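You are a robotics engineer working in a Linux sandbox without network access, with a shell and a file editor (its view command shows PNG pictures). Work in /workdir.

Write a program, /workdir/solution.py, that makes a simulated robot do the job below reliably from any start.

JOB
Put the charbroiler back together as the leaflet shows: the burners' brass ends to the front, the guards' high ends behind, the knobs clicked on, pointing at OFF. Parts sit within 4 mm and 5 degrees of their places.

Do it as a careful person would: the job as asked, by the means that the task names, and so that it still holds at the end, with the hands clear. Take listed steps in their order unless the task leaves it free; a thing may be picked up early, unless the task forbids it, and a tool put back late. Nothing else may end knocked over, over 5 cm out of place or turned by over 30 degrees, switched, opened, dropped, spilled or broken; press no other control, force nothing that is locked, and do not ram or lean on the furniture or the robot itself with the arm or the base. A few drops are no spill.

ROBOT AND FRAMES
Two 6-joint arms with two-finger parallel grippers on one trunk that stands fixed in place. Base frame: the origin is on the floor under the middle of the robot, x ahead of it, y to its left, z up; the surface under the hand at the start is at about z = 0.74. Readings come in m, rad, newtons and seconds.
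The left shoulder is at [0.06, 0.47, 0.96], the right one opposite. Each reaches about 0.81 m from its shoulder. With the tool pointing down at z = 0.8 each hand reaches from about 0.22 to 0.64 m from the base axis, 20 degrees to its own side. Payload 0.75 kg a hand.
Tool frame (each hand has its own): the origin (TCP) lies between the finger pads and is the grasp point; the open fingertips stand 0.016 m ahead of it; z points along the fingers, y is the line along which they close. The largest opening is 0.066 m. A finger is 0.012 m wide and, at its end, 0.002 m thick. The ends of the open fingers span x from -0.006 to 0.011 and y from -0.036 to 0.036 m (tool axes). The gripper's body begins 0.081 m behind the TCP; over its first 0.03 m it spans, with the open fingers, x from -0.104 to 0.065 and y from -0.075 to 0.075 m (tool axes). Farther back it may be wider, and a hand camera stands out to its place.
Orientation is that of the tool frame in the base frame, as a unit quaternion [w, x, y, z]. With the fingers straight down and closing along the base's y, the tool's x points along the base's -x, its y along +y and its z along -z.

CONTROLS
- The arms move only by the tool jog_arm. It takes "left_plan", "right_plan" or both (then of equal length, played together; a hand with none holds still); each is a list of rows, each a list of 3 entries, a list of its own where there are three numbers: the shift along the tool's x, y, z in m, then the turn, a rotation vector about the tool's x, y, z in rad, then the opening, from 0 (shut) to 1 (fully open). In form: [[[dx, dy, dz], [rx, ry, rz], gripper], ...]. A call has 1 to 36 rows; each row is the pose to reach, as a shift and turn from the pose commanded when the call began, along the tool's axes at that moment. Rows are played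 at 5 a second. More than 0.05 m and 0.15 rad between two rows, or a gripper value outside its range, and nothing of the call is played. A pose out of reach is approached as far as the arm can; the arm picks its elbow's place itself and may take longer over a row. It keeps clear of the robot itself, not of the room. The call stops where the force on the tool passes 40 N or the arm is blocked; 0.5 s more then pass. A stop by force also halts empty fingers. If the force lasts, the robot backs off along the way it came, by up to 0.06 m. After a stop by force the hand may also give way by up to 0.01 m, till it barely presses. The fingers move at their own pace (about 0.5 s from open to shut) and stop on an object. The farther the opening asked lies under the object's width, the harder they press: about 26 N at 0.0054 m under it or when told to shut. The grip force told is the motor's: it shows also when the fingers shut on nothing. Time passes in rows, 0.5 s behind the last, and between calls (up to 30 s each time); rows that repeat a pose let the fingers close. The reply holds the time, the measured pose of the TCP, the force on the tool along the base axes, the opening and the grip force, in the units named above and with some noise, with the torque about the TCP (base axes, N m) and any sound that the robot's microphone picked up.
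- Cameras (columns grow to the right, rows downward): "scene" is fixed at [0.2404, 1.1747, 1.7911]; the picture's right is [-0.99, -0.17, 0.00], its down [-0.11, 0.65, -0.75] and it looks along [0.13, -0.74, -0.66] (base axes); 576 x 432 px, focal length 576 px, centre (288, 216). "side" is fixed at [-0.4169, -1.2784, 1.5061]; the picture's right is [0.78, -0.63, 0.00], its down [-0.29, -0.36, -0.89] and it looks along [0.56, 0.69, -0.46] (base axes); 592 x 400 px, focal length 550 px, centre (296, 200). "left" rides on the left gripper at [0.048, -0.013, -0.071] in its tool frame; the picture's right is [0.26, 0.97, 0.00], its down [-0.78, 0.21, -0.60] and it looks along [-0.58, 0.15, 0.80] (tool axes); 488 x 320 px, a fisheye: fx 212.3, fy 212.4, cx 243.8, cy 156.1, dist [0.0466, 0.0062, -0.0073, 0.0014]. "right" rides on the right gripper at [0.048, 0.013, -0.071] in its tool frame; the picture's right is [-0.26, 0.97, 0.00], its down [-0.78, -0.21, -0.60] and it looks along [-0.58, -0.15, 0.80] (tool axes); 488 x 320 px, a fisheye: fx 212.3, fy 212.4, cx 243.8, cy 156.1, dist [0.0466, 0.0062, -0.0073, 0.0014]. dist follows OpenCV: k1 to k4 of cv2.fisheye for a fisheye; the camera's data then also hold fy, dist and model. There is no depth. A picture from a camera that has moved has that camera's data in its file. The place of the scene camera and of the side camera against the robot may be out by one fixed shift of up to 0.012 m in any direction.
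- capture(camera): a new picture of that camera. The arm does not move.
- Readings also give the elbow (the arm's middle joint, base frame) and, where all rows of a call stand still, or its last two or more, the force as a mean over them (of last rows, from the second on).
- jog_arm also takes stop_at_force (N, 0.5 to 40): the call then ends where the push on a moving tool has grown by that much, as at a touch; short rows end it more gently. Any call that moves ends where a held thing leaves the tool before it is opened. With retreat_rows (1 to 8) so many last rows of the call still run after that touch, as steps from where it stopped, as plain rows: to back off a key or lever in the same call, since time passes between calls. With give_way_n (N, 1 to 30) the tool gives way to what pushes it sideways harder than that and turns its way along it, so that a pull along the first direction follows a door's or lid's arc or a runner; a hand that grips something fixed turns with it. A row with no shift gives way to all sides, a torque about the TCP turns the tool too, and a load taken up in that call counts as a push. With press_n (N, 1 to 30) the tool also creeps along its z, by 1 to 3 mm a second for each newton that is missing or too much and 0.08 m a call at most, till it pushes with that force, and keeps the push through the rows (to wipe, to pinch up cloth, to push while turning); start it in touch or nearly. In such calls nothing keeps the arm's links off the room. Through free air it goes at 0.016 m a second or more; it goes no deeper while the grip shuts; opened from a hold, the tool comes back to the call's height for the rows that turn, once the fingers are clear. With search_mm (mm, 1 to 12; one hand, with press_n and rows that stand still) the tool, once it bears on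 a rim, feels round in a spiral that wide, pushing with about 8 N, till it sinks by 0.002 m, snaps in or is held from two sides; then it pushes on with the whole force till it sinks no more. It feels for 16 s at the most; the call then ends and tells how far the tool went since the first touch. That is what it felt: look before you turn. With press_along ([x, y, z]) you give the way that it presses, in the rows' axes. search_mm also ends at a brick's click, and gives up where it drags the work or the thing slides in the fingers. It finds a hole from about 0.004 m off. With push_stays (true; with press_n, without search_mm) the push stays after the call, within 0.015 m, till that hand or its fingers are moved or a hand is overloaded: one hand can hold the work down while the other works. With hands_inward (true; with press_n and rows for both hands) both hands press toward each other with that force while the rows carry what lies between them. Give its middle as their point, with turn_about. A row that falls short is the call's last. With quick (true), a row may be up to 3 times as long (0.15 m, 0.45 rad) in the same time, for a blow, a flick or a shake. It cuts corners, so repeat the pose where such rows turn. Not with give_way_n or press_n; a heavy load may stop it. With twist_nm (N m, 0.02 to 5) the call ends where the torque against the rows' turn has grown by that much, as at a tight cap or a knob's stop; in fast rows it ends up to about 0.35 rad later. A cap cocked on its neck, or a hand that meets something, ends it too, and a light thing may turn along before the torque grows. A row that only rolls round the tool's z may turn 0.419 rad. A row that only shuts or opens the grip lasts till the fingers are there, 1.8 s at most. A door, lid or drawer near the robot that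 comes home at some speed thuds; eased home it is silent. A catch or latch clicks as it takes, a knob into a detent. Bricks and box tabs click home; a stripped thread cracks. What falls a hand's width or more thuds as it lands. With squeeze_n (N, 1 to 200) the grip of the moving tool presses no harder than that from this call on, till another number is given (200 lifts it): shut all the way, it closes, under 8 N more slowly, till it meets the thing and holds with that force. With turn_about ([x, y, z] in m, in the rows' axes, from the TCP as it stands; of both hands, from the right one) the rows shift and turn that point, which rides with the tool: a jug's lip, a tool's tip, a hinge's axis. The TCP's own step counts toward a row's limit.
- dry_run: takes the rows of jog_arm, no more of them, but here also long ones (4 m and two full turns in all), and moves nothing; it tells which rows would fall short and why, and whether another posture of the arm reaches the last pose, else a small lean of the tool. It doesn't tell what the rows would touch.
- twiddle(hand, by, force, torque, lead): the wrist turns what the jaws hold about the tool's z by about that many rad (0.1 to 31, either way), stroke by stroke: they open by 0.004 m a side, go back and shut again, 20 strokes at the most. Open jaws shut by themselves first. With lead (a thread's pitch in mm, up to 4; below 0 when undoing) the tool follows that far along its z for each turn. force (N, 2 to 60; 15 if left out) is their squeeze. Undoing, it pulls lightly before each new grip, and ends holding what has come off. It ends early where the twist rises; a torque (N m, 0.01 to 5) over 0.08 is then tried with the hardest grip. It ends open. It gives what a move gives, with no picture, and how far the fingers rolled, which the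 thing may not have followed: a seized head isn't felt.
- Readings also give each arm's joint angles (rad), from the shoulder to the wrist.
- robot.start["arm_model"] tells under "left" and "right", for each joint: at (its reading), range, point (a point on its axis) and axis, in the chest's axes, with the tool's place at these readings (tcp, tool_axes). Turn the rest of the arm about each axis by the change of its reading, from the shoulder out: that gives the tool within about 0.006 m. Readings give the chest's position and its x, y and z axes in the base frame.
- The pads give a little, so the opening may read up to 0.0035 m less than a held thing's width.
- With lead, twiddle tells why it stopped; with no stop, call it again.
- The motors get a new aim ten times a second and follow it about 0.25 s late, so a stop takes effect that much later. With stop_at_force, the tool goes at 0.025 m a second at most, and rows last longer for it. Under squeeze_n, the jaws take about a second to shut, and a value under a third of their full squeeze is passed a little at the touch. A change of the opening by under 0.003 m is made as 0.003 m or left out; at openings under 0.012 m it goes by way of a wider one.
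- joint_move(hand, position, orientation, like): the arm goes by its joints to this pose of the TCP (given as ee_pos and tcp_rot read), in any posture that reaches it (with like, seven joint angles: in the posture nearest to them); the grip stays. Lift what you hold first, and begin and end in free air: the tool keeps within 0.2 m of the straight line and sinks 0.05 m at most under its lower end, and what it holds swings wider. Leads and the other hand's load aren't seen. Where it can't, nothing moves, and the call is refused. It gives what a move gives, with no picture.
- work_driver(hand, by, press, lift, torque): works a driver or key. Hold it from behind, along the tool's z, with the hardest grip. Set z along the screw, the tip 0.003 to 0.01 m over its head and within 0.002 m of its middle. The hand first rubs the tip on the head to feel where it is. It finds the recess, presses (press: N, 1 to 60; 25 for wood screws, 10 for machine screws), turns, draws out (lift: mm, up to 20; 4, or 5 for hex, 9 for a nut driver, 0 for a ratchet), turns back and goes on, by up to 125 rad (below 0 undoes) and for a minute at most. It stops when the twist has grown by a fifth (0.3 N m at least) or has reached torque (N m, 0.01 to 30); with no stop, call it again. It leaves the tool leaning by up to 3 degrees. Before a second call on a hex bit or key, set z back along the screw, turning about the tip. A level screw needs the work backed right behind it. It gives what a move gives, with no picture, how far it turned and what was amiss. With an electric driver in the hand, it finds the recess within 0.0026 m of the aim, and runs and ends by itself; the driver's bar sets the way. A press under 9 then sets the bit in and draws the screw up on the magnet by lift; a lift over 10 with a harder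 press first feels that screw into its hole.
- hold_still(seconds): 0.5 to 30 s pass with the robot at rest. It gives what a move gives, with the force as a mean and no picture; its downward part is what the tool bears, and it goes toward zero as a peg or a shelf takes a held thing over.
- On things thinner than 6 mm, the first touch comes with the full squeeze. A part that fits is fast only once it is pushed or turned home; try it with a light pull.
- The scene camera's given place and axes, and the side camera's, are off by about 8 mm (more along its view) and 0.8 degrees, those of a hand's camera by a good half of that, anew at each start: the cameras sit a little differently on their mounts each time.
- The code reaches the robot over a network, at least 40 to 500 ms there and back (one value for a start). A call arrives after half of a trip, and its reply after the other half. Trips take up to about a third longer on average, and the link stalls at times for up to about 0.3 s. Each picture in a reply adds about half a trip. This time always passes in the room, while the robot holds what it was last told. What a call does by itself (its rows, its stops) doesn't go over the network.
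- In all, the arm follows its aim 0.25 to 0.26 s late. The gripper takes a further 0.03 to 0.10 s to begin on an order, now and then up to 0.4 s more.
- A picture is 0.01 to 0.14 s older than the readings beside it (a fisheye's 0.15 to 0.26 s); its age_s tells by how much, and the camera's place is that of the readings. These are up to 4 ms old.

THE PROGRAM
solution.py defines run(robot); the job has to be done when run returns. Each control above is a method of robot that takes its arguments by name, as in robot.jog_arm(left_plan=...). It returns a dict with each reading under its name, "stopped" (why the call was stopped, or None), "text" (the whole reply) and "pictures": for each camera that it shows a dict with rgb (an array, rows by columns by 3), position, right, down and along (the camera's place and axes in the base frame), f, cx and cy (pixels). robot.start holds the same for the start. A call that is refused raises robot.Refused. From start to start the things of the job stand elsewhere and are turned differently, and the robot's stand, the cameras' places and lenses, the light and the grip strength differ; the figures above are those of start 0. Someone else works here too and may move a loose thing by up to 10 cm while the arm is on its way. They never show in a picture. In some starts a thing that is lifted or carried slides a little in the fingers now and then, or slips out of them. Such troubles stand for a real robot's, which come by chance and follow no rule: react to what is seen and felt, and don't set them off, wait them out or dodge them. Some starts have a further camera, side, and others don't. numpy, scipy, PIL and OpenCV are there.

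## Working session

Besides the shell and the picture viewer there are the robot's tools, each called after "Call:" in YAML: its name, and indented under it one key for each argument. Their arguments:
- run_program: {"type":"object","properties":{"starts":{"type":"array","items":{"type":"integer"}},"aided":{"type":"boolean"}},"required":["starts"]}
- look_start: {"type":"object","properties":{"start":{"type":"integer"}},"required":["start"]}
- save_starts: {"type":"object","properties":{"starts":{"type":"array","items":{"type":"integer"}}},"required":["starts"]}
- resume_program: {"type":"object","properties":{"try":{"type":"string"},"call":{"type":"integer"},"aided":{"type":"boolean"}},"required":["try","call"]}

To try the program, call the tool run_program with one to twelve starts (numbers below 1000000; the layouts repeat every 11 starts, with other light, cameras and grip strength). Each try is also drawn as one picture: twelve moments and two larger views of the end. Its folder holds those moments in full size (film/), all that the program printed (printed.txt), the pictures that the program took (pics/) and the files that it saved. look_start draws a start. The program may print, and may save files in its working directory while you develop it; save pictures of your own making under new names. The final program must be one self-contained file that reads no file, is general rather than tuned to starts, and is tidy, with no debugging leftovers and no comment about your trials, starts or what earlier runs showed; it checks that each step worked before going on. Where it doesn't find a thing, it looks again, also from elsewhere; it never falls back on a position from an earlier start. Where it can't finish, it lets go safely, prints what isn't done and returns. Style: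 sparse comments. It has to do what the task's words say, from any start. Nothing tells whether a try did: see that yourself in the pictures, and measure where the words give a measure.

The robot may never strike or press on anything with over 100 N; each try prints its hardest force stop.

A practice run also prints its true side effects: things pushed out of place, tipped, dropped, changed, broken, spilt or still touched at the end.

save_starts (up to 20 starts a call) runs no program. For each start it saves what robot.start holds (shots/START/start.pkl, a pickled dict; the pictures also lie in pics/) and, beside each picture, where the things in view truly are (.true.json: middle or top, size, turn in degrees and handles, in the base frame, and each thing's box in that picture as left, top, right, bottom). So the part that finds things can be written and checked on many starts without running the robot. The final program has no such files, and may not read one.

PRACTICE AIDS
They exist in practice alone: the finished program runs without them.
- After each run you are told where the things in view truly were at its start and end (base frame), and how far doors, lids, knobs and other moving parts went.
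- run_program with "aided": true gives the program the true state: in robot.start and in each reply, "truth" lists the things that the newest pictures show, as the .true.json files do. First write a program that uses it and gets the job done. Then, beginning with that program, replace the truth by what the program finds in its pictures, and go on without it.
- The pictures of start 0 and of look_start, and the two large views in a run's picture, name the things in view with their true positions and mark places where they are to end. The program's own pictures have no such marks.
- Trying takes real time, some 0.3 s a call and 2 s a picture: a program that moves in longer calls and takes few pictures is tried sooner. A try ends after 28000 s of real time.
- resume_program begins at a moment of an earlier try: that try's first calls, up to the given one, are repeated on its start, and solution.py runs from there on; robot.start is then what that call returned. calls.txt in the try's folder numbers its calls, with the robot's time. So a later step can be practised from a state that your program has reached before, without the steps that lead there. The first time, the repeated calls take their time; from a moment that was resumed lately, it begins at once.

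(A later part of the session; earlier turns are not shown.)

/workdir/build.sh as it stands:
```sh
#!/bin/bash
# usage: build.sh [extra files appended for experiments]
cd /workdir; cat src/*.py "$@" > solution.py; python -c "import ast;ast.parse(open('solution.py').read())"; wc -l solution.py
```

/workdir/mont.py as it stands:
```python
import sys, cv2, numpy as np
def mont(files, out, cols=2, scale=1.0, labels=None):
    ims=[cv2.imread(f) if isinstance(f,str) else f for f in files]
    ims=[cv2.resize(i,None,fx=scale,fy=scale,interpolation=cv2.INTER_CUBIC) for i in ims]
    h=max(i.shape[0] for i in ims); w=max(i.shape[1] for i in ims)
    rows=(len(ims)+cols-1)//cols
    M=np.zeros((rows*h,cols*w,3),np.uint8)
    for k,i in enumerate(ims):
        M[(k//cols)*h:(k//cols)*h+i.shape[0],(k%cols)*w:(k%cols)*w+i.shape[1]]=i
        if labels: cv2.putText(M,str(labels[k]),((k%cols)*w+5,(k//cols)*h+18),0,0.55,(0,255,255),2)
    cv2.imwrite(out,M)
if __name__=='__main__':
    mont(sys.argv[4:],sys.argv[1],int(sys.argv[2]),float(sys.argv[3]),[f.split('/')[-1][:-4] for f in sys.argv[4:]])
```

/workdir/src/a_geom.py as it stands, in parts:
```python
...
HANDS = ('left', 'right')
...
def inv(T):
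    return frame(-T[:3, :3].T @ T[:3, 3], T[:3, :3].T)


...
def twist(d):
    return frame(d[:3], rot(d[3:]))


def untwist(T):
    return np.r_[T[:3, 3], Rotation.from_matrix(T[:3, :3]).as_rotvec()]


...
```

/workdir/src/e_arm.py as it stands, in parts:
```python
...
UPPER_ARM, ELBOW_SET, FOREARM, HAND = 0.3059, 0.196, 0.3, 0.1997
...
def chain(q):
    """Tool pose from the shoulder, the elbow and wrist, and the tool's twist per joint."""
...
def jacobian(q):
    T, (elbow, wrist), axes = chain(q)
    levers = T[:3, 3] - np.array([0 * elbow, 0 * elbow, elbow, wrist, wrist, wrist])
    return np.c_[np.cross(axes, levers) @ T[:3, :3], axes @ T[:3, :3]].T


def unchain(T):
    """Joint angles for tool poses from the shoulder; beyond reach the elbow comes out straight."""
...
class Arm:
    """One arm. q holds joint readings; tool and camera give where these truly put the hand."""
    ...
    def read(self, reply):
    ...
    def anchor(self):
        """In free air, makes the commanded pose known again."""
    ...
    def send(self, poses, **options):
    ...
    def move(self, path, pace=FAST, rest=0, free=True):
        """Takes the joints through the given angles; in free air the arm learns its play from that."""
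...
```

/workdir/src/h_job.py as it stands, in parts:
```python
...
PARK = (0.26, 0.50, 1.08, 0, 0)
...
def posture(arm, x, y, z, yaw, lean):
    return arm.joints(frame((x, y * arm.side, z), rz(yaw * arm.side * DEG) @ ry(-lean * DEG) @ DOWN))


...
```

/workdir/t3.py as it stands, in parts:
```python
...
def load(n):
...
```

```bash
cd /workdir && cat > t7.py <<'EOF'
exec(open('off.py').read())
import sys
M=pickle.load(open(sys.argv[1]+'/moves.pkl','rb'))
a,b=int(sys.argv[2]),int(sys.argv[3])
np.set_printoptions(precision=0,suppress=True,linewidth=220)
f=lambda v:' '.join('%4.0f'%x for x in v)
for m in M:
    if a<=m['n']<=b:
        print('%3d %s %s r%d %-4s'%(m['n'],m['hand'][0],'S' if m['pace']<.01 else 'F',m['rest'],(m['load'] or '')[:4]),'dc',f((m['c']-m['c0'])*1e3),'| dq',f((m['q']-m['q0'])*1e3),'| q-c',f((m['q']-m['c'])*1e3),'| F',f(m['force']))
EOF
python3 t7.py runs/014_start16 49 80; python3 t7.py runs/014_start16 164 225
```

```text
 50 l F r2      dc -714  900   43  372 -824 -2688 | dq -710  897   40  370 -829 -2681 | q-c    5    2    1   -3   -1   10 | F    2   -1    3
 52 l S r2      dc   -9   55    0   20  -52  -42 | dq  -11   59    2   23  -53  -47 | q-c    4    5    3   -0   -2    5 | F   -2    2    4
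 54 l S r0      dc    7   13    0    0  -19    0 | dq   -1   11   -0    2  -14   -4 | q-c   -4    3    2    2    4    1 | F    0   -1    3
 55 l S r0      dc    6   58    0   32  -62  -40 | dq    6   56    1   31  -64  -42 | q-c   -4    1    3    0    2   -1 | F   -0   -0    4
 57 l S r0 burn dc    0  -61    0  -21   41   26 | dq    1  -14   -0  -19   35   21 | q-c   -2   48    3    3   -6   -6 | F    4   -3  -10
 58 l S r2 burn dc    0 -138    0  -42  113   60 | dq    1 -141    1  -47  122   67 | q-c   -2   45    3   -2    3    1 | F    3   -1   -9
 60 l F r2 burn dc -243  651 -1286 -254  259 1678 | dq -243  615 -1270 -252  252 1680 | q-c   -2    9   20   -1   -4    3 | F   -0    1    0
 62 l S r2 burn dc    5   17  -37   -0    0   11 | dq    5   20  -31   -1    1    6 | q-c   -1   13   26   -2   -3   -1 | F  -14   14   -4
 64 l S r2 burn dc    2    0    0   -0   16    3 | dq    1    5  -12   -2   21    5 | q-c   -2   18   14   -4    2    1 | F  -13   14   -4
 66 l S r2 burn dc    1    9    0    0   -0    0 | dq    3    6   -0   -2   -3    1 | q-c   -0   15   14   -6   -0    2 | F   -8   10   -2
 68 l S r2 burn dc    0    0   23    0  -32   -8 | dq    0    4   12    0  -29   -5 | q-c    0   19    3   -5    3    4 | F    4   -4    0
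 70 l S r2 burn dc   12   23    0  -45    0   26 | dq    9   14   15  -38   -9   16 | q-c   -2   11   18    1   -6   -6 | F   -6    7   -2
 72 l S r2 burn dc   20  103 -207  -66  146   36 | dq   20  115 -220  -72  159   45 | q-c   -2   22    4   -5    8    3 | F  -18   16   -1
 74 l S r2 burn dc    2   27    0   -0    0    0 | dq   -1   21  -12    6    3   -5 | q-c   -4   16   -7    1   10   -2 | F  -15   13    2
 77 l S r0      dc    1  -77    0   -0   52    6 | dq    2  -40   12   -2   38    2 | q-c   -3   54    4   -1   -5   -3 | F   15  -14   -3
 78 l S r2      dc   -0   -0  -93   -9   47   -0 | dq    0  -11  -72   -4   49    0 | q-c   -2   43   25    3   -3   -3 | F   -1    2   -5
165 r F r2      dc -937 -1473 1486  331  150 -913 | dq -937 -1489 1443  326  163 -913 | q-c    4   27   -7   -1   -0    4 | F    7    0    4
166 l F r2      dc -241  989 -112 -567 -816 -1409 | dq -237  984 -101 -569 -829 -1396 | q-c    3    1   17   -1   -7   14 | F   -4    1    3
168 l S r2      dc    0   39    0  -15  -32   30 | dq   -0   39   -0  -18  -31   24 | q-c    2    1   16   -5   -7    8 | F   -4    0    3
170 l S r0      dc    0   14    0    0  -10    0 | dq   -1   17   -3    5   -4   -5 | q-c    1    4   13    1   -1    3 | F   -7    1    3
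171 l S r0      dc   -0   61   -0  -34  -50   49 | dq   -0   63   -3  -35  -47   51 | q-c    1    5   10    0    2    5 | F   -5    1    4
173 l S r0 radi dc   11  -59    0   -0   48  -19 | dq    6  -18   -0    0   36  -21 | q-c   -5   49    6    4   -9   -1 | F    3   -0   -7
174 l S r2 radi dc   -0 -122    0   68   95  -95 | dq    4 -116   -3   68  101  -92 | q-c   -2   55    3    4   -2    1 | F    0   -0   -8
177 l F r2 radi dc -837  468 -1081  882  288 3447 | dq -831  444 -1105  871  304 3454 | q-c    4   32  -22   -7   14    8 | F   -6    6   -2
179 l S r2 radi dc   -0   -0   26    0  -13   -2 | dq   -1    2   54    2  -33  -16 | q-c    3   34    6   -5   -7   -5 | F    5   -6    0
181 l S r2 radi dc  -13  -84   82   67  -79  -54 | dq  -14  -51   74   63  -68  -40 | q-c    2   67   -1   -9    4    9 | F   13  -16   -4
183 l S r2 radi dc    0   44    0    4   -3   -4 | dq   -0   -0   12    8  -10   -9 | q-c    2   23   11   -6   -4    4 | F    5   -6   -1
185 l S r2 radi dc    0   13    0    5  -18  -12 | dq   -1    6   -1    2   -9   -5 | q-c    1   15    9   -9    6   10 | F   -7    8   -0
187 l S r2 radi dc    0   17   -0    2   -7   -3 | dq   -0   17   -1    7  -12  -12 | q-c    1   15    9   -3    1    2 | F   -4    4   -1
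189 l S r2 radi dc    0    2   46   11  -41  -21 | dq    0    1   49   10  -47  -23 | q-c    1   14   12   -5   -4   -1 | F    2   -2   -0
191 l S r2 radi dc    0    9    0    6  -26  -12 | dq   -0    8    0   -0   -7   -5 | q-c    1   13   12  -11   15    7 | F   -9   10   -1
194 l S r0      dc    0  -96   -0   -6   28   15 | dq    0  -59    3   -4   28   17 | q-c    2   51   15   -3   -3    2 | F    3   -4   -5
195 l S r2      dc    0   -0  -26  -14   42   23 | dq   -0   -4  -15  -10   35   14 | q-c    2   47   26    1  -11   -6 | F    1    0   -6
199 l F r2      dc  729  -97  436 -571   -8 -3745 | dq  732 -140  407 -569   14 -3740 | q-c    4    2   -5    3   13   -1 | F    3   -0    3
201 l S r2      dc   -3   49   28   -0  -54    0 | dq   -4   51   35   -2  -66    4 | q-c    3    5    2    1    1    3 | F    3   -1    2
203 l S r0      dc   -0    8    0   -5  -13    9 | dq   -1    8    1   -2  -11    1 | q-c    1    6    3    4    3   -5 | F    2    0    3
204 l S r0      dc   -0   51    0   -3  -49    8 | dq   -0   45    7   -8  -57   13 | q-c    1    0   10   -1   -4   -1 | F    3   -1    3
206 l S r0 radi dc    6  -67    0   -0   21    0 | dq    2  -14   -0    4   15    0 | q-c   -4   53   10    4  -10   -3 | F    8   -2   -9
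207 l S r2 radi dc    3  -98   -0    0   83  -14 | dq    6  -90   -8   -2   98  -11 | q-c   -1   62    3    2    4    1 | F   -1   -0   -8
210 l F r2 radi dc -562  175 -494  359  356 4041 | dq -561  118 -469  353  337 4044 | q-c    1    5   28   -4  -15    3 | F    2   -2    1
212 l S r2 radi dc    0    9    0   11  -12  -10 | dq   -1   13   -5   10   -2  -10 | q-c   -0    8   23   -5   -4    3 | F  -12   10   -1
214 l S r2 radi dc   -0   -0   26    3  -34   -7 | dq   -1    1   17    4  -33   -7 | q-c   -1    9   14   -3   -3    3 | F    2   -3    1
216 l S r2 radi dc    0   24    0    0   -0    0 | dq    0   22    5    1   -4   -2 | q-c   -1    8   19   -3   -7    1 | F  -10    9   -2
218 l S r2 radi dc    0    0   16    0  -33   -8 | dq    0    3    7   -1  -29   -5 | q-c   -1   11   10   -3   -3    4 | F    3   -3    1
220 l S r2 radi dc    0    0   26    4  -35   -6 | dq   -1    1   14    5  -19   -2 | q-c   -1   11   -2   -2   13    8 | F    2   -4    8
223 l S r0      dc  -10    0 -118   -0  111   18 | dq   -7   -2 -101    3  102   12 | q-c    2    9   22    0   -9   -3 | F  -11   10   -2
224 l S r2      dc    9  -73   27   -0   -0    5 | dq    2  -25   -7    0   17    5 | q-c   -5   57  -12    1    8   -3 | F   14  -12   -0
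```

```bash
cd /workdir && cat dev/e5.py | head -40; cat > t8.py <<'EOF'
exec(open('off.py').read())
import sys,glob
np.set_printoptions(precision=1,suppress=True,linewidth=220)
M=sum([pickle.load(open(d+'/moves.pkl','rb')) for d in ('runs/014_start16',)],[])
M=[m for m in M if m['hand']=='left']
# F = rows of J^-T K (q-c) + gravity part
def design(m):
    q=m['q']; T=chain(q)[0]; J=jacobian(q); R=T[:3,:3]
    Jw=np.block([[R,np.zeros((3,3))],[np.zeros((3,3)),R]])@J
    G=np.linalg.inv(Jw.T)[:3]
    g=np.zeros((6,3)); 
    up=np.array([0,0,1.]); _,(el,wr),ax=chain(q)
    piv=[0*el,0*el,el,wr,wr,wr]
    for k,(pt,last) in enumerate(((el,1),(wr,2),(T[:3,3],5))):
        for j in range(last+1): g[j,k]=np.cross(pt-piv[j],-up)@ax[j]
    return np.c_[G*(q-m['c']),G@g]
good=[m for m in M if m['q'][2]-ELBOW_SET>0.9]
A=np.vstack([design(m) for m in good]); b=np.concatenate([m['force'] for m in good])
x=np.linalg.lstsq(A,b,rcond=None)[0]; print(len(good),x,(A@x-b).std())
for m in M:
    if 58<m['n']<80 or 176<m['n']<225: print(m['n'],'%.2f'%(m['q'][2]-ELBOW_SET),np.array(m['force']),design(m)@x)
EOF
python3 t8.py
```

```text
import pickle
np.set_printoptions(precision=1, suppress=True, linewidth=200)
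def pose(arm, x, y, z, yaw, pitch):
    return frame((x, y * arm.side, z), rz(yaw * DEG * arm.side) @ ry(-pitch * DEG) @ DOWN)
def run(robot):
    log = []; L, a = [Arm(robot, h) for h in HANDS]
    L.move([L.joints(pose(L, .3, .4, 1.06, 0, 0))])
    q = a.joints(pose(a, .50, .15, 1.04, 0, 25)); a.move([q], rest=1)
    def rec(tag, r): log.append((tag, unchain(a.command), a.q, a.reading, {k: v for k, v in r.items() if k.startswith('right') or k == 'time_s'}))
    def to(tag, cs):
        rec(tag, a.send([chain(c)[0] for c in cs]))
    for k in range(8):
        r = robot.hold_still(seconds=0.5 if k < 6 else 5); a.read(r); rec('still', r)
    c = unchain(a.command)
    for k in range(8): to('zero', [c])
    s = np.array([1, 1, -1, 1, 1, 1.])
    c = c + s * 0.06; to('big', [c])
    for k in range(16): c = c + s * 1e-3; to('one', [c])
    for k in range(24): c = c - s * 3e-3; to('back', [c])
    for k in range(6): c = c - s * 20e-3; to('twenty', [c])
    for k in range(6): to('slow', [c + s * 4e-3 * j for j in (1, 2, 3, 4, 5, 5, 5)]); c = c + s * 20e-3
    for k in range(6):
        h = np.array([8, 35, 16, 8, 10, 10]) * 1e-3 * s
        c = c + s * 4e-3 * (-1) ** (k // 3)
        to('dither', [c + h * f for f in (1, 1, -.85, -.85, .7, .7, -.55, -.55, .4, .4, -.2, -.2, 0)])
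    for k in range(3):
        T = pose(a, .48 + .01 * k, .16, 1.03 - .02 * k, 0, 25)
        r = robot.joint_move(hand='right', position=T[:3, 3].tolist(), orientation=np.roll(Rotation.from_matrix(T[:3, :3]).as_quat(), 1).tolist())
        a.read(r); a.command = shifted(T, -a.shoulder); rec('joint', r)
        to('after', [unchain(a.command)])
    print(r['text'])
    pickle.dump(log, open('log.pkl', 'wb'))
63 [ 10.1  72.5  52.2 -92.3  32.8   3.7  -3.4  -0.6  -0.6] 2.5297518448261145
60 0.59 [-0.1  0.8  0.3] [-9.7 10.1 -0.5]
62 0.56 [-14.4  13.6  -4.1] [-11.8  12.   -1.3]
64 0.55 [-12.7  13.6  -4.5] [-4.4  4.2 -0.1]
66 0.55 [-8.5 10.3 -1.8] [-5.7  5.4 -0.1]
68 0.56 [ 4.1 -3.8  0.4] [ 0.8 -1.3  0.8]
70 0.57 [-6.5  6.7 -1.5] [-9.1  9.2 -0.1]
72 0.35 [-18.3  15.7  -0.7] [ 2.6 -2.8  1. ]
74 0.34 [-15.   13.3   2.3] [ 8.5 -8.2  2.6]
77 0.35 [ 14.6 -14.5  -2.9] [ 15.8 -15.2  -1.3]
78 0.28 [-1.3  1.7 -4.9] [-4.3  4.2 -3.5]
177 0.56 [-6.1  6.5 -2.2] [ 15.  -18.4   3.9]
179 0.61 [ 5.1 -6.2  0.2] [ 2.4 -2.9 -1.4]
181 0.68 [ 13.4 -15.6  -3.5] [ 12.6 -16.1  -2.3]
183 0.70 [ 5.1 -6.4 -0.6] [-1.7  1.8 -0.9]
185 0.69 [-6.6  8.  -0.5] [-2.6  2.4  0.4]
187 0.69 [-3.5  3.9 -1.1] [-2.4  2.7  0.4]
189 0.74 [ 1.9 -1.9 -0.1] [-4.   4.7 -0.1]
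191 0.74 [-9.3 10.4 -0.7] [-3.6  3.2  1.1]
194 0.75 [ 2.9 -4.1 -4.9] [ 3.5 -4.3 -3.1]
195 0.73 [ 1.2  0.4 -5.5] [-0.8  1.4 -4.1]
199 1.14 [ 2.9 -0.5  3.1] [0.6 0.1 3.4]
201 1.17 [ 2.9 -1.   2.3] [-2.1  0.4  2.2]
203 1.17 [1.8 0.2 3.2] [-2.2  0.4  2.2]
204 1.18 [ 3.  -0.6  3.4] [-6.   0.9  2.7]
206 1.18 [ 7.5 -2.  -8.9] [ 4.4 -0.9 -5.4]
207 1.17 [-0.8 -0.2 -8.4] [10.8 -1.6 -4.7]
210 0.70 [ 2.5 -1.9  0.8] [-14.   12.3  -2.7]
212 0.70 [-12.5  10.3  -0.9] [-10.4   9.   -1.3]
214 0.71 [ 2.2 -2.8  1.4] [-6.4  5.5 -0.2]
216 0.72 [-10.    8.9  -2.4] [-8.9  7.8 -0.6]
218 0.73 [ 3.4 -3.   1.2] [-4.4  3.9  0.4]
220 0.74 [ 1.7 -3.9  7.7] [ 1.7 -1.6  2.5]
223 0.65 [-10.9  10.2  -1.9] [-10.7   9.6  -1.8]
224 0.64 [ 13.7 -11.5  -0.1] [ 19.1 -17.    2. ]
```

```bash
cd /workdir && cat > dev/e7.py <<'EOF'


import pickle
def run(robot):
    log = []; a, R = [Arm(robot, h) for h in HANDS]
    R.anchor(); R.move([posture(R, *PARK)]); a.anchor()
    def rec(tag, r): log.append((tag, unchain(a.command), a.q, a.reading, {k: v for k, v in r.items() if k.startswith('left') or k == 'time_s'}))
    def to(tag, cs): rec(tag, a.send([chain(c)[0] for c in cs]))
    for P in ((.51, .05, 1.0, 0, 24), (.45, .25, 1.0, 0, 10)):
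        a.move([posture(a, *P)], rest=1)
        for k in (.5, .5, 1, 1, 2, 4, 8, 16, 30):
            r = robot.hold_still(seconds=k); a.read(r); rec('still', r)
        c = unchain(a.command)
        for j, step, n in ((2, 5e-3, 10), (1, 8e-3, 10), (4, 3e-3, 8)):
            for sign in [1] * n + [-1] * (2 * n) + [1] * n:
                c = c + sign * step * np.eye(6)[j]; to('j%d' % j, [c, c])
    pickle.dump(log, open('log.pkl', 'wb'))
EOF
./build.sh dev/e7.py
```

```text
1556 solution.py
```

Call:
run_program:
  starts: [5]

```text
start 5: the program ran to its end; ended at 377 s after 247 calls; force stops 0; side effects: none; picture: runs/015_start5/film.png
truly, at the start (base frame, m): tube burner middle [0.264, 0.413, 0.752], turned 11.0 degrees; flame radiant middle [0.47, 0.36, 0.753], turned 0.0 degrees; tube burner middle [0.337, 0.391, 0.752], turned -1.0 degrees; flame radiant middle [0.563, 0.355, 0.753], turned -1.0 degrees; tube burner middle [0.39, 0.332, 0.752], turned 7.0 degrees; flame radiant middle [0.658, 0.344, 0.753], turned -2.0 degrees; cast iron grate middle [0.257, -0.324, 0.752], turned -14.0 degrees; cast iron grate middle [0.378, -0.315, 0.752], turned 4.0 degrees; cast iron grate middle [0.474, -0.302, 0.752], turned -1.0 degrees; cast iron grate middle [0.555, -0.303, 0.752], turned 3.0 degrees; cast iron grate middle [0.697, -0.304, 0.752], turned 21.0 degrees; splash guard middle [0.457, 0.551, 0.781], turned -103.0 degrees; splash guard middle [0.439, 0.67, 0.781], turned -100.0 degrees; grease trough middle [0.698, -0.546, 0.76], turned 89.0 degrees; gas knob middle [0.334, -0.548, 0.755], turned -69.0 degrees; gas knob middle [0.397, -0.505, 0.755], turned -80.0 degrees
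truly, at the end (base frame, m): tube burner middle [0.264, 0.413, 0.752], turned 11.0 degrees; flame radiant middle [0.47, 0.36, 0.753], turned 0.0 degrees; tube burner middle [0.337, 0.391, 0.752], turned -1.0 degrees; flame radiant middle [0.563, 0.355, 0.753], turned -1.0 degrees; tube burner middle [0.39, 0.332, 0.752], turned 7.0 degrees; flame radiant middle [0.658, 0.344, 0.753], turned -2.0 degrees; cast iron grate middle [0.257, -0.324, 0.752], turned -14.0 degrees; cast iron grate middle [0.378, -0.315, 0.752], turned 4.0 degrees; cast iron grate middle [0.474, -0.302, 0.752], turned -1.0 degrees; cast iron grate middle [0.555, -0.303, 0.752], turned 3.0 degrees; cast iron grate middle [0.697, -0.304, 0.752], turned 21.0 degrees; splash guard middle [0.457, 0.551, 0.781], turned -103.0 degrees; splash guard middle [0.439, 0.67, 0.781], turned -100.0 degrees; grease trough middle [0.698, -0.546, 0.76], turned 89.0 degrees; gas knob middle [0.334, -0.548, 0.755], turned -69.0 degrees; gas knob middle [0.397, -0.505, 0.755], turned -80.0 degrees
```

```bash
cd /workdir && cat > t9.py <<'EOF'
exec(open('off.py').read())
L=pickle.load(open('runs/015_start5/log.pkl','rb'))
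f=lambda v,p=0:' '.join(('%5.'+str(p)+'f')%x for x in v)
c0=None
for i,(tag,c,q,T,r) in enumerate(L):
    if i%121==0: c0=c; print('posture',q)
    R=T[:3,:3]; tau=jacobian(q).T@np.r_[R.T@r['left_wrist_force'],R.T@r['left_moment']]
    k=i%121
    if k<9 or (k-9)%2==0 and (i<121 or tag=='j2'): print(tag,'%.0f'%r['time_s'],'c',f((c-c0)[[1,2,4]]*1e3),' q',f((q-c0)[[1,2,4]]*1e3),' q-c',f((q-c)[[1,2,4]]*1e3),' tau',f(tau[[1,2,4]],2),' dp',f((T[:3,3]-chain(c)[0][:3,3])*1e3,1))
EOF
python3 t9.py
```

```text
posture [-0.849  0.88   0.466  0.309  1.522 -0.817]
still 9 c     0     0     0  q    -1    35   -13  q-c    -1    35   -13  tau  1.14  2.75  3.17  dp  -0.1   2.3 -10.8
still 10 c     0     0     0  q    -1    35   -13  q-c    -1    35   -13  tau  1.62  2.74  2.83  dp  -0.1   2.2 -10.7
still 12 c     0     0     0  q    -1    33   -13  q-c    -1    33   -13  tau  1.40  2.49  2.62  dp  -0.1   2.0 -10.6
still 13 c     0     0     0  q    -0    33   -13  q-c    -0    33   -13  tau  1.00  2.15  2.42  dp  -0.1   1.9 -10.6
still 16 c     0     0     0  q     0    33   -13  q-c     0    33   -13  tau  0.71  1.65  1.88  dp  -0.2   1.7 -10.9
still 21 c     0     0     0  q     2    31   -12  q-c     2    31   -12  tau  0.60  1.35  1.53  dp  -0.2   1.4 -11.3
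still 29 c     0     0     0  q     4    30   -13  q-c     4    30   -13  tau  0.03  0.60  0.85  dp  -0.2   1.2 -12.1
still 46 c     0     0     0  q     7    28   -11  q-c     7    28   -11  tau -0.04  0.25  0.39  dp  -0.1   1.1 -13.5
still 77 c     0     0     0  q    10    29   -11  q-c    10    29   -11  tau -0.05  0.03  0.08  dp  -0.1   1.0 -15.8
j2 78 c    -0     5    -0  q    12    42   -18  q-c    12    37   -18  tau -0.86 -1.44 -1.45  dp   0.2   0.7 -19.2
j2 80 c     0    15     0  q    11    28    -8  q-c    11    13    -8  tau -1.77 -1.75 -1.27  dp   0.5   0.2 -11.2
j2 82 c    -0    25    -0  q    12    37    -4  q-c    12    12    -4  tau -0.89 -0.36  0.19  dp  -0.2   0.5 -11.4
j2 84 c     0    35     0  q    14    45    -4  q-c    14    10    -4  tau -1.57 -1.36 -0.84  dp  -0.1   0.1 -12.0
j2 86 c     0    45     0  q    34     6    24  q-c    34   -39    24  tau  2.14  3.29  3.31  dp   0.6  -0.3  -9.0
j2 88 c     0    45     0  q    36    20    22  q-c    36   -25    22  tau  2.38  3.17  2.91  dp  -0.4   0.3 -14.4
j2 90 c     0    35     0  q    37    23    13  q-c    37   -12    13  tau  0.35  0.28  0.14  dp  -0.4   0.3 -19.7
j2 92 c    -0    25    -0  q    35    14    13  q-c    35   -11    13  tau  2.44  2.81  2.36  dp  -0.5   0.1 -18.6
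j2 94 c     0    15     0  q    34     5    11  q-c    34   -10    11  tau  2.37  2.78  2.38  dp  -0.2   0.1 -18.4
j2 96 c    -0     5    -0  q    30   -16    17  q-c    30   -21    17  tau  2.16  3.03  2.99  dp  -0.4  -0.3 -12.1
j2 98 c     0    -5     0  q    37     9    -6  q-c    37    14    -6  tau -1.33 -2.88 -3.30  dp  -0.0  -0.7 -27.4
j2 100 c    -0   -15    -0  q    28   -33    18  q-c    28   -18    18  tau  1.24  1.98  2.14  dp  -0.6   0.1 -12.3
j2 102 c    -0   -25    -0  q    29   -29    10  q-c    29    -4    10  tau  1.91  2.55  2.49  dp  -0.4  -0.1 -17.3
j2 104 c     0   -35     0  q    24   -40    10  q-c    24    -5    10  tau  1.96  2.57  2.51  dp  -0.6  -0.6 -13.9
j2 106 c     0   -45     0  q    27   -44     3  q-c    27     1     3  tau -0.43 -0.61 -0.60  dp  -0.2  -0.9 -17.6
j2 108 c     0   -45     0  q    28   -37    -1  q-c    28     8    -1  tau -0.86 -1.72 -2.02  dp   0.1  -1.0 -20.7
j2 111 c     0   -35     0  q    21   -46    12  q-c    21   -11    12  tau  1.71  2.68  2.92  dp  -0.6  -0.3 -10.5
j2 113 c    -0   -25    -0  q    25   -35    10  q-c    25   -10    10  tau  1.73  2.64  2.79  dp  -0.3  -0.6 -12.7
j2 115 c    -0   -15    -0  q    28   -13     3  q-c    28     2     3  tau  2.13  2.60  2.34  dp  -0.4  -0.6 -18.0
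j2 117 c     0    -5     0  q    32     7    -3  q-c    32    12    -3  tau  2.46  2.31  1.59  dp  -0.4  -0.5 -23.9
j1 119 c     8     0     0  q    32     5     1  q-c    24     5     1  tau  1.93  2.54  2.41  dp  -0.6  -0.4 -16.6
j1 121 c    24     0     0  q    39    -5     3  q-c    15    -5     3  tau -0.47  0.52  1.17  dp   0.0  -0.6  -7.9
j1 123 c    40     0    -0  q    54     2     1  q-c    14     2     1  tau  1.59  2.54  2.62  dp  -0.8  -0.4  -9.8
j1 125 c    56     0     0  q    77   -14    13  q-c    21   -14    13  tau  1.93  3.13  3.32  dp  -1.2   0.1  -9.3
j1 127 c    72     0    -0  q    83    10    -3  q-c    11    10    -3  tau  0.21  0.68  0.87  dp  -1.3  -0.2 -10.0
j1 129 c    72     0    -0  q    88    26   -10  q-c    16    26   -10  tau -1.71 -2.43 -2.29  dp  -2.0   0.7 -18.4
j1 131 c    56     0     0  q    86    -7     8  q-c    30    -7     8  tau  1.99  2.72  2.60  dp  -1.1  -0.2 -16.6
j1 133 c    40     0    -0  q    87    11    -2  q-c    47    11    -2  tau  2.90  1.79  0.44  dp  -1.4   0.2 -33.1
j1 135 c    24     0     0  q    79     0     6  q-c    55     0     6  tau -1.27 -3.03 -3.63  dp  -1.4  -0.1 -34.3
j1 137 c     8     0     0  q    68   -20    17  q-c    60   -20    17  tau  2.86  1.95  0.76  dp  -0.6  -0.8 -31.3
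j1 139 c    -8     0    -0  q    43     5     1  q-c    51     5     1  tau -1.16 -3.18 -3.90  dp  -0.2  -1.1 -33.3
j1 141 c   -24     0     0  q    26     8     1  q-c    50     8     1  tau -1.16 -3.18 -3.88  dp   0.2  -1.2 -33.4
j1 143 c   -40     0    -0  q     2    26    -6  q-c    42    26    -6  tau -0.30 -1.92 -2.56  dp   0.1  -1.1 -34.3
j1 145 c   -56     0     0  q   -21    35   -15  q-c    35    35   -15  tau -0.65 -3.11 -4.02  dp  -0.0  -2.1 -33.0
j1 147 c   -72     0     0  q   -35    43   -11  q-c    37    43   -11  tau  2.37  1.07 -0.23  dp  -0.6  -1.6 -36.9
j1 150 c   -72     0     0  q   -62    86   -41  q-c    10    86   -41  tau -2.23 -4.28 -4.35  dp  -0.7  -0.9 -33.6
j1 152 c   -56     0     0  q   -44     7     3  q-c    12     7     3  tau  1.60  3.05  3.37  dp  -0.7  -0.4 -10.1
j1 154 c   -40     0    -0  q   -39    30   -10  q-c     1    30   -10  tau -1.17 -1.20 -0.85  dp  -1.6  -0.3 -10.8
j1 156 c   -24     0     0  q   -35    64   -29  q-c   -11    64   -29  tau  0.95  1.67  1.64  dp  -2.0   0.3 -14.2
j1 158 c    -8     0    -0  q    -3    21    -6  q-c     5    21    -6  tau -1.79 -1.77 -1.24  dp  -1.5  -0.1 -10.4
j4 160 c     0     0     3  q    -1    40   -15  q-c    -1    40   -18  tau  1.45  2.40  2.40  dp  -1.9  -0.1 -12.4
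j4 162 c     0     0     9  q     0    40    -8  q-c     0    40   -17  tau -0.87 -0.79 -0.49  dp  -1.9  -0.1 -13.2
j4 164 c     0     0    15  q    -1    30     3  q-c    -1    30   -12  tau  1.95  3.27  3.33  dp  -1.9  -0.4  -9.4
j4 166 c     0     0    21  q     7    17    17  q-c     7    17    -4  tau  2.62  3.69  3.51  dp  -1.8  -0.6 -10.2
j4 168 c     0     0    21  q     9    21    18  q-c     9    21    -3  tau  2.01  3.14  3.13  dp  -2.0   0.0 -12.7
j4 170 c     0     0    15  q    16     7    17  q-c    16     7     2  tau -1.36 -1.58 -1.29  dp  -1.7  -1.0 -12.2
j4 172 c     0     0     9  q    16     7    15  q-c    16     7     6  tau -1.20 -1.17 -0.82  dp  -2.2  -0.2 -13.0
j4 174 c     0     0     3  q    14    18     4  q-c    14    18     1  tau  2.14  2.92  2.71  dp  -2.4  -0.1 -15.4
j4 176 c     0     0    -3  q    15    13    -2  q-c    15    13     1  tau  1.40  2.67  2.91  dp  -2.0  -0.6 -13.8
j4 178 c     0     0    -9  q    22    31   -23  q-c    22    31   -14  tau -2.23 -3.11 -2.87  dp  -1.6  -1.3 -23.6
j4 180 c     0     0   -15  q    20    34   -25  q-c    20    34   -10  tau  1.96  1.83  1.22  dp  -2.4  -0.4 -24.0
j4 182 c     0     0   -21  q    20    18   -27  q-c    20    18    -6  tau -1.93 -2.43 -2.14  dp  -1.6  -1.3 -18.7
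j4 184 c     0     0   -21  q    20    18   -25  q-c    20    18    -4  tau -1.79 -2.41 -2.20  dp  -1.8  -1.1 -18.6
j4 186 c     0     0   -15  q    23    54   -43  q-c    23    54   -28  tau -1.60 -3.44 -3.76  dp  -1.7  -1.2 -31.7
j4 189 c     0     0    -9  q    20    30   -20  q-c    20    30   -11  tau -1.61 -2.57 -2.55  dp  -1.7  -1.0 -21.8
j4 191 c     0     0    -3  q    23    63   -33  q-c    23    63   -30  tau -1.56 -3.84 -4.29  dp  -2.2  -0.5 -34.2
posture [-0.558  0.222  1.499  0.096  1.279 -0.572]
still 195 c     0     0     0  q    43     8    -6  q-c    43     8    -6  tau -0.54 -3.33 -2.07  dp   0.6  -2.3 -21.7
still 196 c     0     0     0  q    43     8    -6  q-c    43     8    -6  tau  0.25 -2.28 -1.67  dp   0.5  -2.2 -21.6
still 198 c     0     0     0  q    43     8    -6  q-c    43     8    -6  tau -0.13 -2.45 -1.64  dp   0.3  -2.1 -21.6
still 200 c     0     0     0  q    41    10    -6  q-c    41    10    -6  tau  0.12 -2.32 -1.67  dp   0.2  -1.9 -21.4
still 202 c     0     0     0  q    40    10    -7  q-c    40    10    -7  tau  0.48 -1.55 -1.30  dp   0.1  -1.8 -21.2
still 207 c     0     0     0  q    37    12    -8  q-c    37    12    -8  tau  0.35 -1.55 -1.26  dp  -0.2  -1.8 -20.6
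still 215 c     0     0     0  q    34    13    -8  q-c    34    13    -8  tau  0.31 -0.90 -0.79  dp  -0.4  -1.5 -19.5
still 232 c     0     0     0  q    30    13    -8  q-c    30    13    -8  tau  0.38 -0.38 -0.45  dp  -0.4  -1.3 -17.5
still 263 c     0     0     0  q    25    13    -9  q-c    25    13    -9  tau  0.42 -0.11 -0.28  dp  -0.7  -1.0 -15.0
j2 264 c    -0     5    -0  q    25    13    -9  q-c    25     8    -9  tau -1.02 -2.37 -1.14  dp   0.4  -1.7 -13.5
j2 266 c    -0    15     0  q    25    17    -7  q-c    25     2    -7  tau -0.48 -1.93 -1.37  dp   0.8  -2.5 -11.5
j2 268 c    -0    25     0  q    24    32    -4  q-c    24     7    -4  tau  0.18 -0.89 -0.90  dp  -0.6  -1.5 -13.1
j2 270 c    -0    35     0  q    23    47    -7  q-c    23    12    -7  tau  0.41 -0.75 -0.83  dp  -1.1  -0.9 -14.2
j2 272 c     0    45    -0  q    24    50    -2  q-c    24     5    -2  tau -0.20 -1.60 -1.21  dp  -0.3  -1.1 -12.0
j2 274 c     0    45    -0  q    23    59    -2  q-c    23    14    -2  tau  0.87  1.72  0.70  dp  -2.3   0.1 -14.3
j2 276 c    -0    35     0  q    23    55    -4  q-c    23    20    -4  tau  0.77 -0.12 -0.30  dp  -3.1   0.4 -16.3
j2 278 c    -0    25     0  q    22    47    -2  q-c    22    22    -2  tau  1.25  1.08  0.32  dp  -3.7   0.9 -16.6
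j2 280 c    -0    15     0  q    21    32    -1  q-c    21    17    -1  tau  1.22  2.07  0.89  dp  -3.0   0.5 -15.1
j2 282 c    -0     5    -0  q    22    20    -4  q-c    22    15    -4  tau  1.40  2.34  0.91  dp  -2.2   0.1 -14.6
j2 284 c    -0    -5     0  q    21     9    -0  q-c    21    14    -0  tau  1.43  2.32  0.85  dp  -2.2   0.4 -14.0
j2 286 c    -0   -15    -0  q    20     4    -5  q-c    20    19    -5  tau  0.53  0.22  0.07  dp  -2.1   0.1 -15.5
j2 288 c    -0   -25     0  q    20    -6    -4  q-c    20    19    -4  tau  1.78  2.80  1.15  dp  -2.5   0.4 -15.2
j2 290 c    -0   -35     0  q    20   -18    -2  q-c    20    17    -2  tau  1.61  2.50  1.03  dp  -2.2   0.1 -14.8
j2 292 c    -0   -45     0  q    20   -28    -2  q-c    20    17    -2  tau  1.93  2.86  1.16  dp  -1.9   0.1 -14.7
j2 294 c    -0   -45     0  q    20   -34    -2  q-c    20    11    -2  tau  0.84  0.75  0.32  dp  -1.0  -0.4 -13.0
j2 296 c    -0   -35     0  q    20   -27    -6  q-c    20     8    -6  tau -1.19 -2.65 -1.41  dp  -0.0  -1.1 -11.5
j2 298 c    -0   -25     0  q    20   -18    -6  q-c    20     7    -6  tau -0.33 -1.18 -0.87  dp   0.0  -1.7 -11.0
j2 300 c    -0   -15    -0  q    20    -6    -6  q-c    20     9    -6  tau -0.64 -2.45 -1.46  dp  -0.6  -1.7 -11.6
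j2 302 c    -0    -5     0  q    19     5    -6  q-c    19    10    -6  tau  0.13 -0.20 -0.35  dp  -0.8  -1.1 -11.7
```

```bash
cd /workdir && ls runs/015_start5; sed -n '16,19p' runs/015_start5/calls.txt | cut -c1-400; cat > t10.py <<'EOF'
exec(open('off.py').read())
L=pickle.load(open('runs/015_start5/log.pkl','rb'))
print(L[130][4])
for rs,rt in ((1e-9,1e-9),(1e-3,1e-9),(1e-3,1e-3),(1e-9,1e-3),(1e-9,1e-2),(1e-3,1e-2),(5e-4,1e-3),(1e-4,1e-3)):
    out=[]
    for seg in (L[8:121],L[129:]):
        C=chain(seg[0][1])[0]; E=[]
        for a,b in zip(seg,seg[1:]):
            s=untwist(inv(chain(a[1])[0])@chain(b[1])[0]); s=np.r_[np.round(s[:3]/rs)*rs,np.round(s[3:]/rt)*rt]
            C=C@twist(s); E.append(b[2]-unchain(C))
        out.append(np.diff(np.array(E),axis=0).std(0)*1e3)
    print(rs,rt,np.round(out[0],1),np.round(out[1],1))
EOF
python3 t10.py
```

```text
calls.txt
film
film.png
log.pkl
pics
printed.txt
solution.py
16 79.6 s jog_arm
17 80.6 s jog_arm
18 81.7 s jog_arm
19 82.7 s jog_arm
{'time_s': 263.6, 'left_ee_pos': [0.4497, 0.249, 1.0041], 'left_tcp_rot': [0.091, 0.003, 0.996, -0.003], 'left_wrist_force': [5.3, -3.2, 3.3], 'left_moment': [0.1, 0.15, 0.02], 'left_gripper_width': 0.0659, 'left_gripper_force': 0.1, 'left_joint angles': [0.557, 0.204, 0.0, 1.504, -0.094, 1.276, 0.571], 'left_elbow': [0.1611, 0.407, 1.2422], "left joints allow a turn about the tool's z of": [3.491, -2.443]}
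1e-09 1e-09 [ 0.3  6.1 17.8  0.8 11.5  2.7] [0.6 2.9 2.  1.6 2.7 1.2]
0.001 1e-09 [ 0.5  9.5 24.3  0.9 14.   3.6] [1.2 3.3 2.1 1.6 2.8 1.7]
0.001 0.001 [ 0.5 10.9 27.5  0.9 15.4  4.1] [1.2 3.3 2.1 1.6 2.9 1.7]
1e-09 0.001 [ 0.3  6.2 18.   0.8 11.6  2.8] [0.6 2.9 2.1 1.6 2.9 1.3]
1e-09 0.01 [ 0.3 16.4 33.7  1.  21.4  5.1] [1.7 3.7 4.2 3.9 5.2 2.5]
0.001 0.01 [ 0.5 13.5 29.4  0.9 18.6  4.3] [2.4 4.2 4.1 4.  4.6 3.1]
0.0005 0.001 [ 0.3  7.8 21.2  0.9 12.6  3.3] [0.8 2.7 2.2 1.7 2.8 1.5]
0.0001 0.001 [ 0.3  6.1 18.   0.8 11.6  2.8] [0.6 2.9 2.1 1.6 2.9 1.3]
```

```bash
cd /workdir && ls -d runs/009*; cat > t11.py <<'EOF'
exec(open('off.py').read())
import glob
L=pickle.load(open(glob.glob('runs/009*')[0]+'/log.pkl','rb'))
f=lambda v,p=0:' '.join(('%5.'+str(p)+'f')%x for x in v)
c0=L[0][1]; print(c0)
for tag,c,q,T,r in L[6:46]:
    print('%-5s'%tag,'%.0f'%r['time_s'],'c',f((c-c0)[:3]*1e3),' q-c',f((q-c)*1e3,1),' dp',f((T[:3,3]-chain(c)[0][:3,3])*1e3,1),f(r['right_wrist_force'],0))
L=pickle.load(open('runs/015_start5/log.pkl','rb'))
c0=L[121][1]
for tag,c,q,T,r in L[170:242:2]:
    print('%-5s'%tag,'%.0f'%r['time_s'],'c',f((c-c0)[[1,2,4]]*1e3),' q-c',f((q-c)*1e3,1),' dp',f((T[:3,3]-chain(c)[0][:3,3])*1e3,1))
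EOF
python3 t11.py
```

```text
runs/009_start0
[ 0.736  0.439  1.09  -0.302  1.285  0.774]
still 20 c     0     0     0  q-c  -0.7   4.3  -5.6   4.1  14.8  -7.7  dp  -1.2  -0.9  -1.6    -3    -3    -1
still 26 c     0     0     0  q-c  -0.5   5.7  -6.1   4.0  14.6  -7.7  dp  -1.1  -0.6  -2.0    -2    -3    -0
zero  27 c     0    -0     0  q-c  -0.6   6.4  -7.4   4.1  14.9  -7.7  dp  -1.0  -0.6  -2.1    -2    -2     0
zero  28 c     0    -0     0  q-c  -0.3   6.4  -7.4   4.2  15.0  -7.7  dp  -1.2  -0.4  -2.1    -2    -2     0
zero  30 c     0    -0     0  q-c  -0.3   6.5  -7.3   4.2  15.0  -7.7  dp  -1.2  -0.4  -2.2    -2    -2     0
zero  31 c     0    -0     0  q-c   0.4   7.3  -7.7   3.7  15.2  -5.7  dp  -1.2  -0.4  -2.3    -3    -2     0
zero  32 c     0    -0     0  q-c   0.5   7.5  -7.7   3.7  15.1  -5.7  dp  -1.2  -0.3  -2.4    -3    -2     0
zero  33 c     0    -0     0  q-c   0.4   7.6  -7.7   3.7  15.0  -5.7  dp  -1.1  -0.3  -2.5    -2    -1    -0
zero  34 c     0    -0     0  q-c   0.4   7.7  -7.7   3.7  15.0  -5.7  dp  -1.1  -0.3  -2.6    -2    -2    -0
zero  35 c     0    -0     0  q-c   0.5   7.8  -7.7   3.7  14.9  -5.7  dp  -1.1  -0.2  -2.6    -2    -2     1
big   36 c    60    60   -60  q-c  -3.3  -2.1   5.5  -1.8   6.1  -9.7  dp  -0.2  -3.3  -1.0   -10   -11    -6
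one   38 c    61    61   -61  q-c  -2.4   0.3   1.2   0.1   8.1  -8.7  dp  -0.5  -2.4  -0.9   -10   -11    -5
one   39 c    62    62   -62  q-c  -0.2   0.0   0.7  -1.1   7.2  -6.7  dp  -0.8  -1.6  -0.6    -5    -6    -1
one   40 c    63    63   -63  q-c  -0.6   0.6   0.8  -2.0   7.6  -7.7  dp  -0.5  -1.6  -0.9   -10   -11    -6
one   41 c    64    64   -64  q-c  -1.6   0.6   0.1  -3.0   6.8  -8.7  dp   0.1  -2.0  -0.6   -10   -11    -4
one   42 c    65    65   -65  q-c   0.0  -0.2   0.0  -2.1   9.7  -5.7  dp  -0.8  -1.7  -0.3    -9   -11    -5
one   43 c    66    66   -66  q-c  -0.3   3.1  -4.5  -2.8  12.0  -6.7  dp  -0.5  -1.5  -0.7   -10   -11    -4
one   44 c    67    67   -67  q-c  -1.1   2.1  -3.6  -3.8  10.9  -7.7  dp  -0.0  -1.9  -0.3    -9   -10    -5
one   46 c    68    68   -68  q-c  -1.0   2.3  -4.0   1.9   9.9  -8.7  dp  -0.6  -1.1  -0.4    -7    -7    -3
one   47 c    69    69   -69  q-c  -1.9   1.3  -3.1   0.9   8.8  -9.7  dp  -0.1  -1.5   0.0    -8    -8    -2
one   48 c    70    70   -70  q-c  -2.7   0.3  -2.2  -0.0   7.7 -10.7  dp   0.4  -1.9   0.3    -6    -6    -1
one   49 c    71    71   -71  q-c  -1.7  -0.7  -1.2  -1.0   6.8  -8.7  dp   0.0  -1.7   0.6    -3    -5    -0
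one   50 c    72    72   -72  q-c   0.1  -0.9  -1.4  -2.0   6.0  -7.7  dp  -0.4  -1.0   0.7    -4    -5    -0
one   51 c    73    73   -73  q-c  -0.8  -1.4  -0.7  -3.0   5.0  -8.7  dp   0.1  -1.5   0.9    -4    -5    -0
one   52 c    74    74   -74  q-c   1.6   3.7  -3.8  -4.2  10.9   0.3  dp  -0.7  -1.0  -1.0   -10   -12    -6
one   53 c    75    75   -75  q-c   0.7   3.4  -4.4  -5.3  11.5  -0.7  dp  -0.1  -1.3  -0.5    -6    -8    -3
one   54 c    76    76   -76  q-c   1.5   2.8  -4.8  -5.9  10.8  -1.7  dp  -0.4  -1.0  -0.1    -6    -8    -2
back  56 c    73    73   -73  q-c   4.2   5.7  -7.9  -1.0  13.8   1.3  dp  -1.9   0.8  -1.0    -9    -9    -4
back  57 c    70    70   -70  q-c   4.2   9.5 -12.5   2.0  16.7   2.3  dp  -1.9   1.6  -1.9    -4    -5    -1
back  58 c    67    67   -67  q-c   2.2  12.7 -15.4   5.0  19.8   0.3  dp  -1.5   1.2  -3.0    -3    -2    -1
back  59 c    64    64   -64  q-c   2.5  15.8 -18.3   3.8  18.8   3.3  dp  -0.8   1.7  -3.6     4     5     4
back  60 c    61    61   -61  q-c   2.7  18.0 -10.8   5.2  11.7  -1.7  dp  -1.1   2.3  -6.9     7     8     5
back  61 c    58    58   -58  q-c   4.2  21.3 -13.7   5.0  14.7   1.3  dp  -1.4   2.9  -7.9     4     4     1
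back  62 c    55    55   -55  q-c   3.1  24.2 -13.6   1.0  13.8   0.3  dp  -0.3   2.2  -9.3     8     9     4
back  64 c    52    52   -52  q-c   2.4  27.0 -14.8   3.7  16.7   0.3  dp  -0.3   2.0 -10.7     6     8     3
back  65 c    49    49   -49  q-c   4.0  30.0 -13.0   4.9  12.6   3.3  dp  -0.7   3.4 -12.8     8     9     4
back  66 c    46    46   -46  q-c   2.6  32.7 -15.9   8.1  15.8   2.3  dp  -0.7   3.3 -13.6     8     9     4
back  67 c    43    43   -43  q-c   5.0  35.5 -16.8   0.9  14.0   0.3  dp  -0.1   3.7 -14.3     6     6     1
back  68 c    40    40   -40  q-c   3.7  37.7 -20.1   3.8  18.6  -0.7  dp   0.1   3.5 -14.7     5     5    -1
back  69 c    37    37   -37  q-c   4.3  40.6 -15.9   1.0  14.9   2.3  dp   0.2   3.4 -17.4    11    12     5
j1    304 c     8    -0     0  q-c  -3.5  11.3   4.8   2.0  -2.0  -3.7  dp  -0.8  -0.9  -6.5
j1    306 c    24     0    -0  q-c  -2.0  -0.8   7.7  -0.2  -4.5  -3.7  dp  -1.2  -0.4  -2.1
j1    308 c    40    -0     0  q-c  -1.7   2.5  11.3  -0.1  -4.5  -3.7  dp  -1.8   0.1  -4.6
j1    310 c    56     0    -0  q-c  -1.5   0.4  11.4   0.0  -4.4  -3.7  dp  -1.9   0.5  -3.6
j1    313 c    72     0    -0  q-c  -1.5  -1.2  11.8  -0.0  -4.3  -3.7  dp  -2.1   0.5  -3.1
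j1    315 c    72     0    -0  q-c  -1.5   7.1  11.6  -1.0  -0.6  -3.7  dp  -2.5   0.6  -6.9
j1    317 c    56     0    -0  q-c  -2.6  22.6  11.7   0.4   0.8  -5.7  dp  -2.5   0.6 -13.8
j1    319 c    40    -0     0  q-c  -3.5  36.0  11.5  -0.0  -4.6  -5.7  dp  -1.3  -1.1 -19.8
j1    321 c    24     0    -0  q-c  -4.0  41.1  11.7  -1.2  -0.5  -3.7  dp  -2.0  -1.2 -22.3
j1    323 c     8    -0     0  q-c  -3.7  35.5  11.6   1.9  -0.3  -7.7  dp  -1.5  -0.6 -19.6
j1    325 c    -8     0     0  q-c  -3.5  36.5  11.2  -3.0   0.4  -7.7  dp  -1.6  -1.5 -20.1
j1    327 c   -24    -0    -0  q-c  -3.3  33.3  11.6  -2.9  -2.6  -0.7  dp  -0.9  -1.7 -18.8
j1    329 c   -40     0     0  q-c  -3.1  35.2  11.6   0.2  -2.1  -0.7  dp  -0.5  -1.1 -19.4
j1    331 c   -56     0    -0  q-c  -3.0  37.7  11.8  -2.8   0.7  -0.7  dp  -0.8  -1.5 -20.8
j1    333 c   -72     0    -0  q-c  -3.3  38.9  11.6  -0.9   1.0  -1.7  dp  -0.5  -1.6 -21.1
j1    335 c   -72     0    -0  q-c  -0.4  26.9  12.0  -0.4  -6.2  -1.7  dp   0.5  -0.9 -15.8
j1    337 c   -56     0    -0  q-c  -0.6  10.3  12.9  -3.5  -6.5  -1.7  dp  -1.1  -0.7  -8.9
j1    339 c   -40     0     0  q-c  -1.7   0.3  12.7  -0.1  -4.1  -3.7  dp  -2.1   0.4  -4.2
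j1    341 c   -24    -0    -0  q-c  -1.9   0.1  13.5  -0.2  -4.0  -3.7  dp  -2.5   0.4  -4.6
j1    343 c    -8     0     0  q-c  -2.3  -3.3  14.8  -0.4  -6.3  -5.7  dp  -2.6   0.1  -3.3
j4    345 c     0     0     3  q-c  -2.9  -2.8  17.0   0.2 -10.3  -7.7  dp  -2.2   0.1  -4.2
j4    347 c     0     0     9  q-c  -3.4   0.4  16.8   0.0 -11.1  -7.7  dp  -2.2  -0.4  -5.4
j4    349 c     0     0    15  q-c  -4.8   0.8  19.6   0.3  -7.4  -8.7  dp  -3.4  -0.1  -6.7
j4    352 c     0     0    21  q-c  -4.9   1.0  20.0   0.2 -13.3  -8.7  dp  -2.6  -0.8  -6.7
j4    354 c     0     0    21  q-c  -5.5   1.3  20.1  -1.1  -9.3  -8.7  dp  -3.6  -0.9  -7.1
j4    356 c     0     0    15  q-c  -5.5   2.0  19.6  -1.0  -3.1  -8.7  dp  -4.6  -0.2  -7.2
j4    358 c     0     0     9  q-c  -5.6   2.8  18.5   1.9   0.5  -8.7  dp  -4.5   0.3  -7.4
j4    360 c     0     0     3  q-c  -5.6   5.9  13.2   1.9  -5.0  -5.7  dp  -2.6  -0.9  -6.9
j4    362 c     0     0    -3  q-c  -5.5   5.7  14.5   2.0   0.6  -5.7  dp  -3.6  -0.2  -7.4
j4    364 c     0     0    -9  q-c  -3.6   6.0  13.4  -1.1   0.1  -3.7  dp  -3.4  -0.0  -7.3
j4    366 c     0     0   -15  q-c  -3.4   6.2  13.4  -1.0   5.9  -3.7  dp  -4.1   0.7  -7.7
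j4    368 c     0     0   -21  q-c  -3.7   6.3  14.9  -0.1   0.6  -5.7  dp  -3.4   0.1  -8.0
j4    370 c     0     0   -21  q-c  -3.7   7.9  13.2  -0.1   1.0  -5.7  dp  -3.3   0.0  -8.1
j4    372 c     0     0   -15  q-c  -5.2   7.3  14.6   0.1  -6.2  -7.7  dp  -2.6  -1.0  -7.9
j4    374 c     0     0    -9  q-c  -5.6   7.4  14.6  -1.0  -7.2  -7.7  dp  -2.7  -1.5  -7.9
j4    376 c     0     0    -3  q-c  -5.0   7.8  14.8  -2.8  -8.3  -7.7  dp  -2.5  -1.6  -8.2
```

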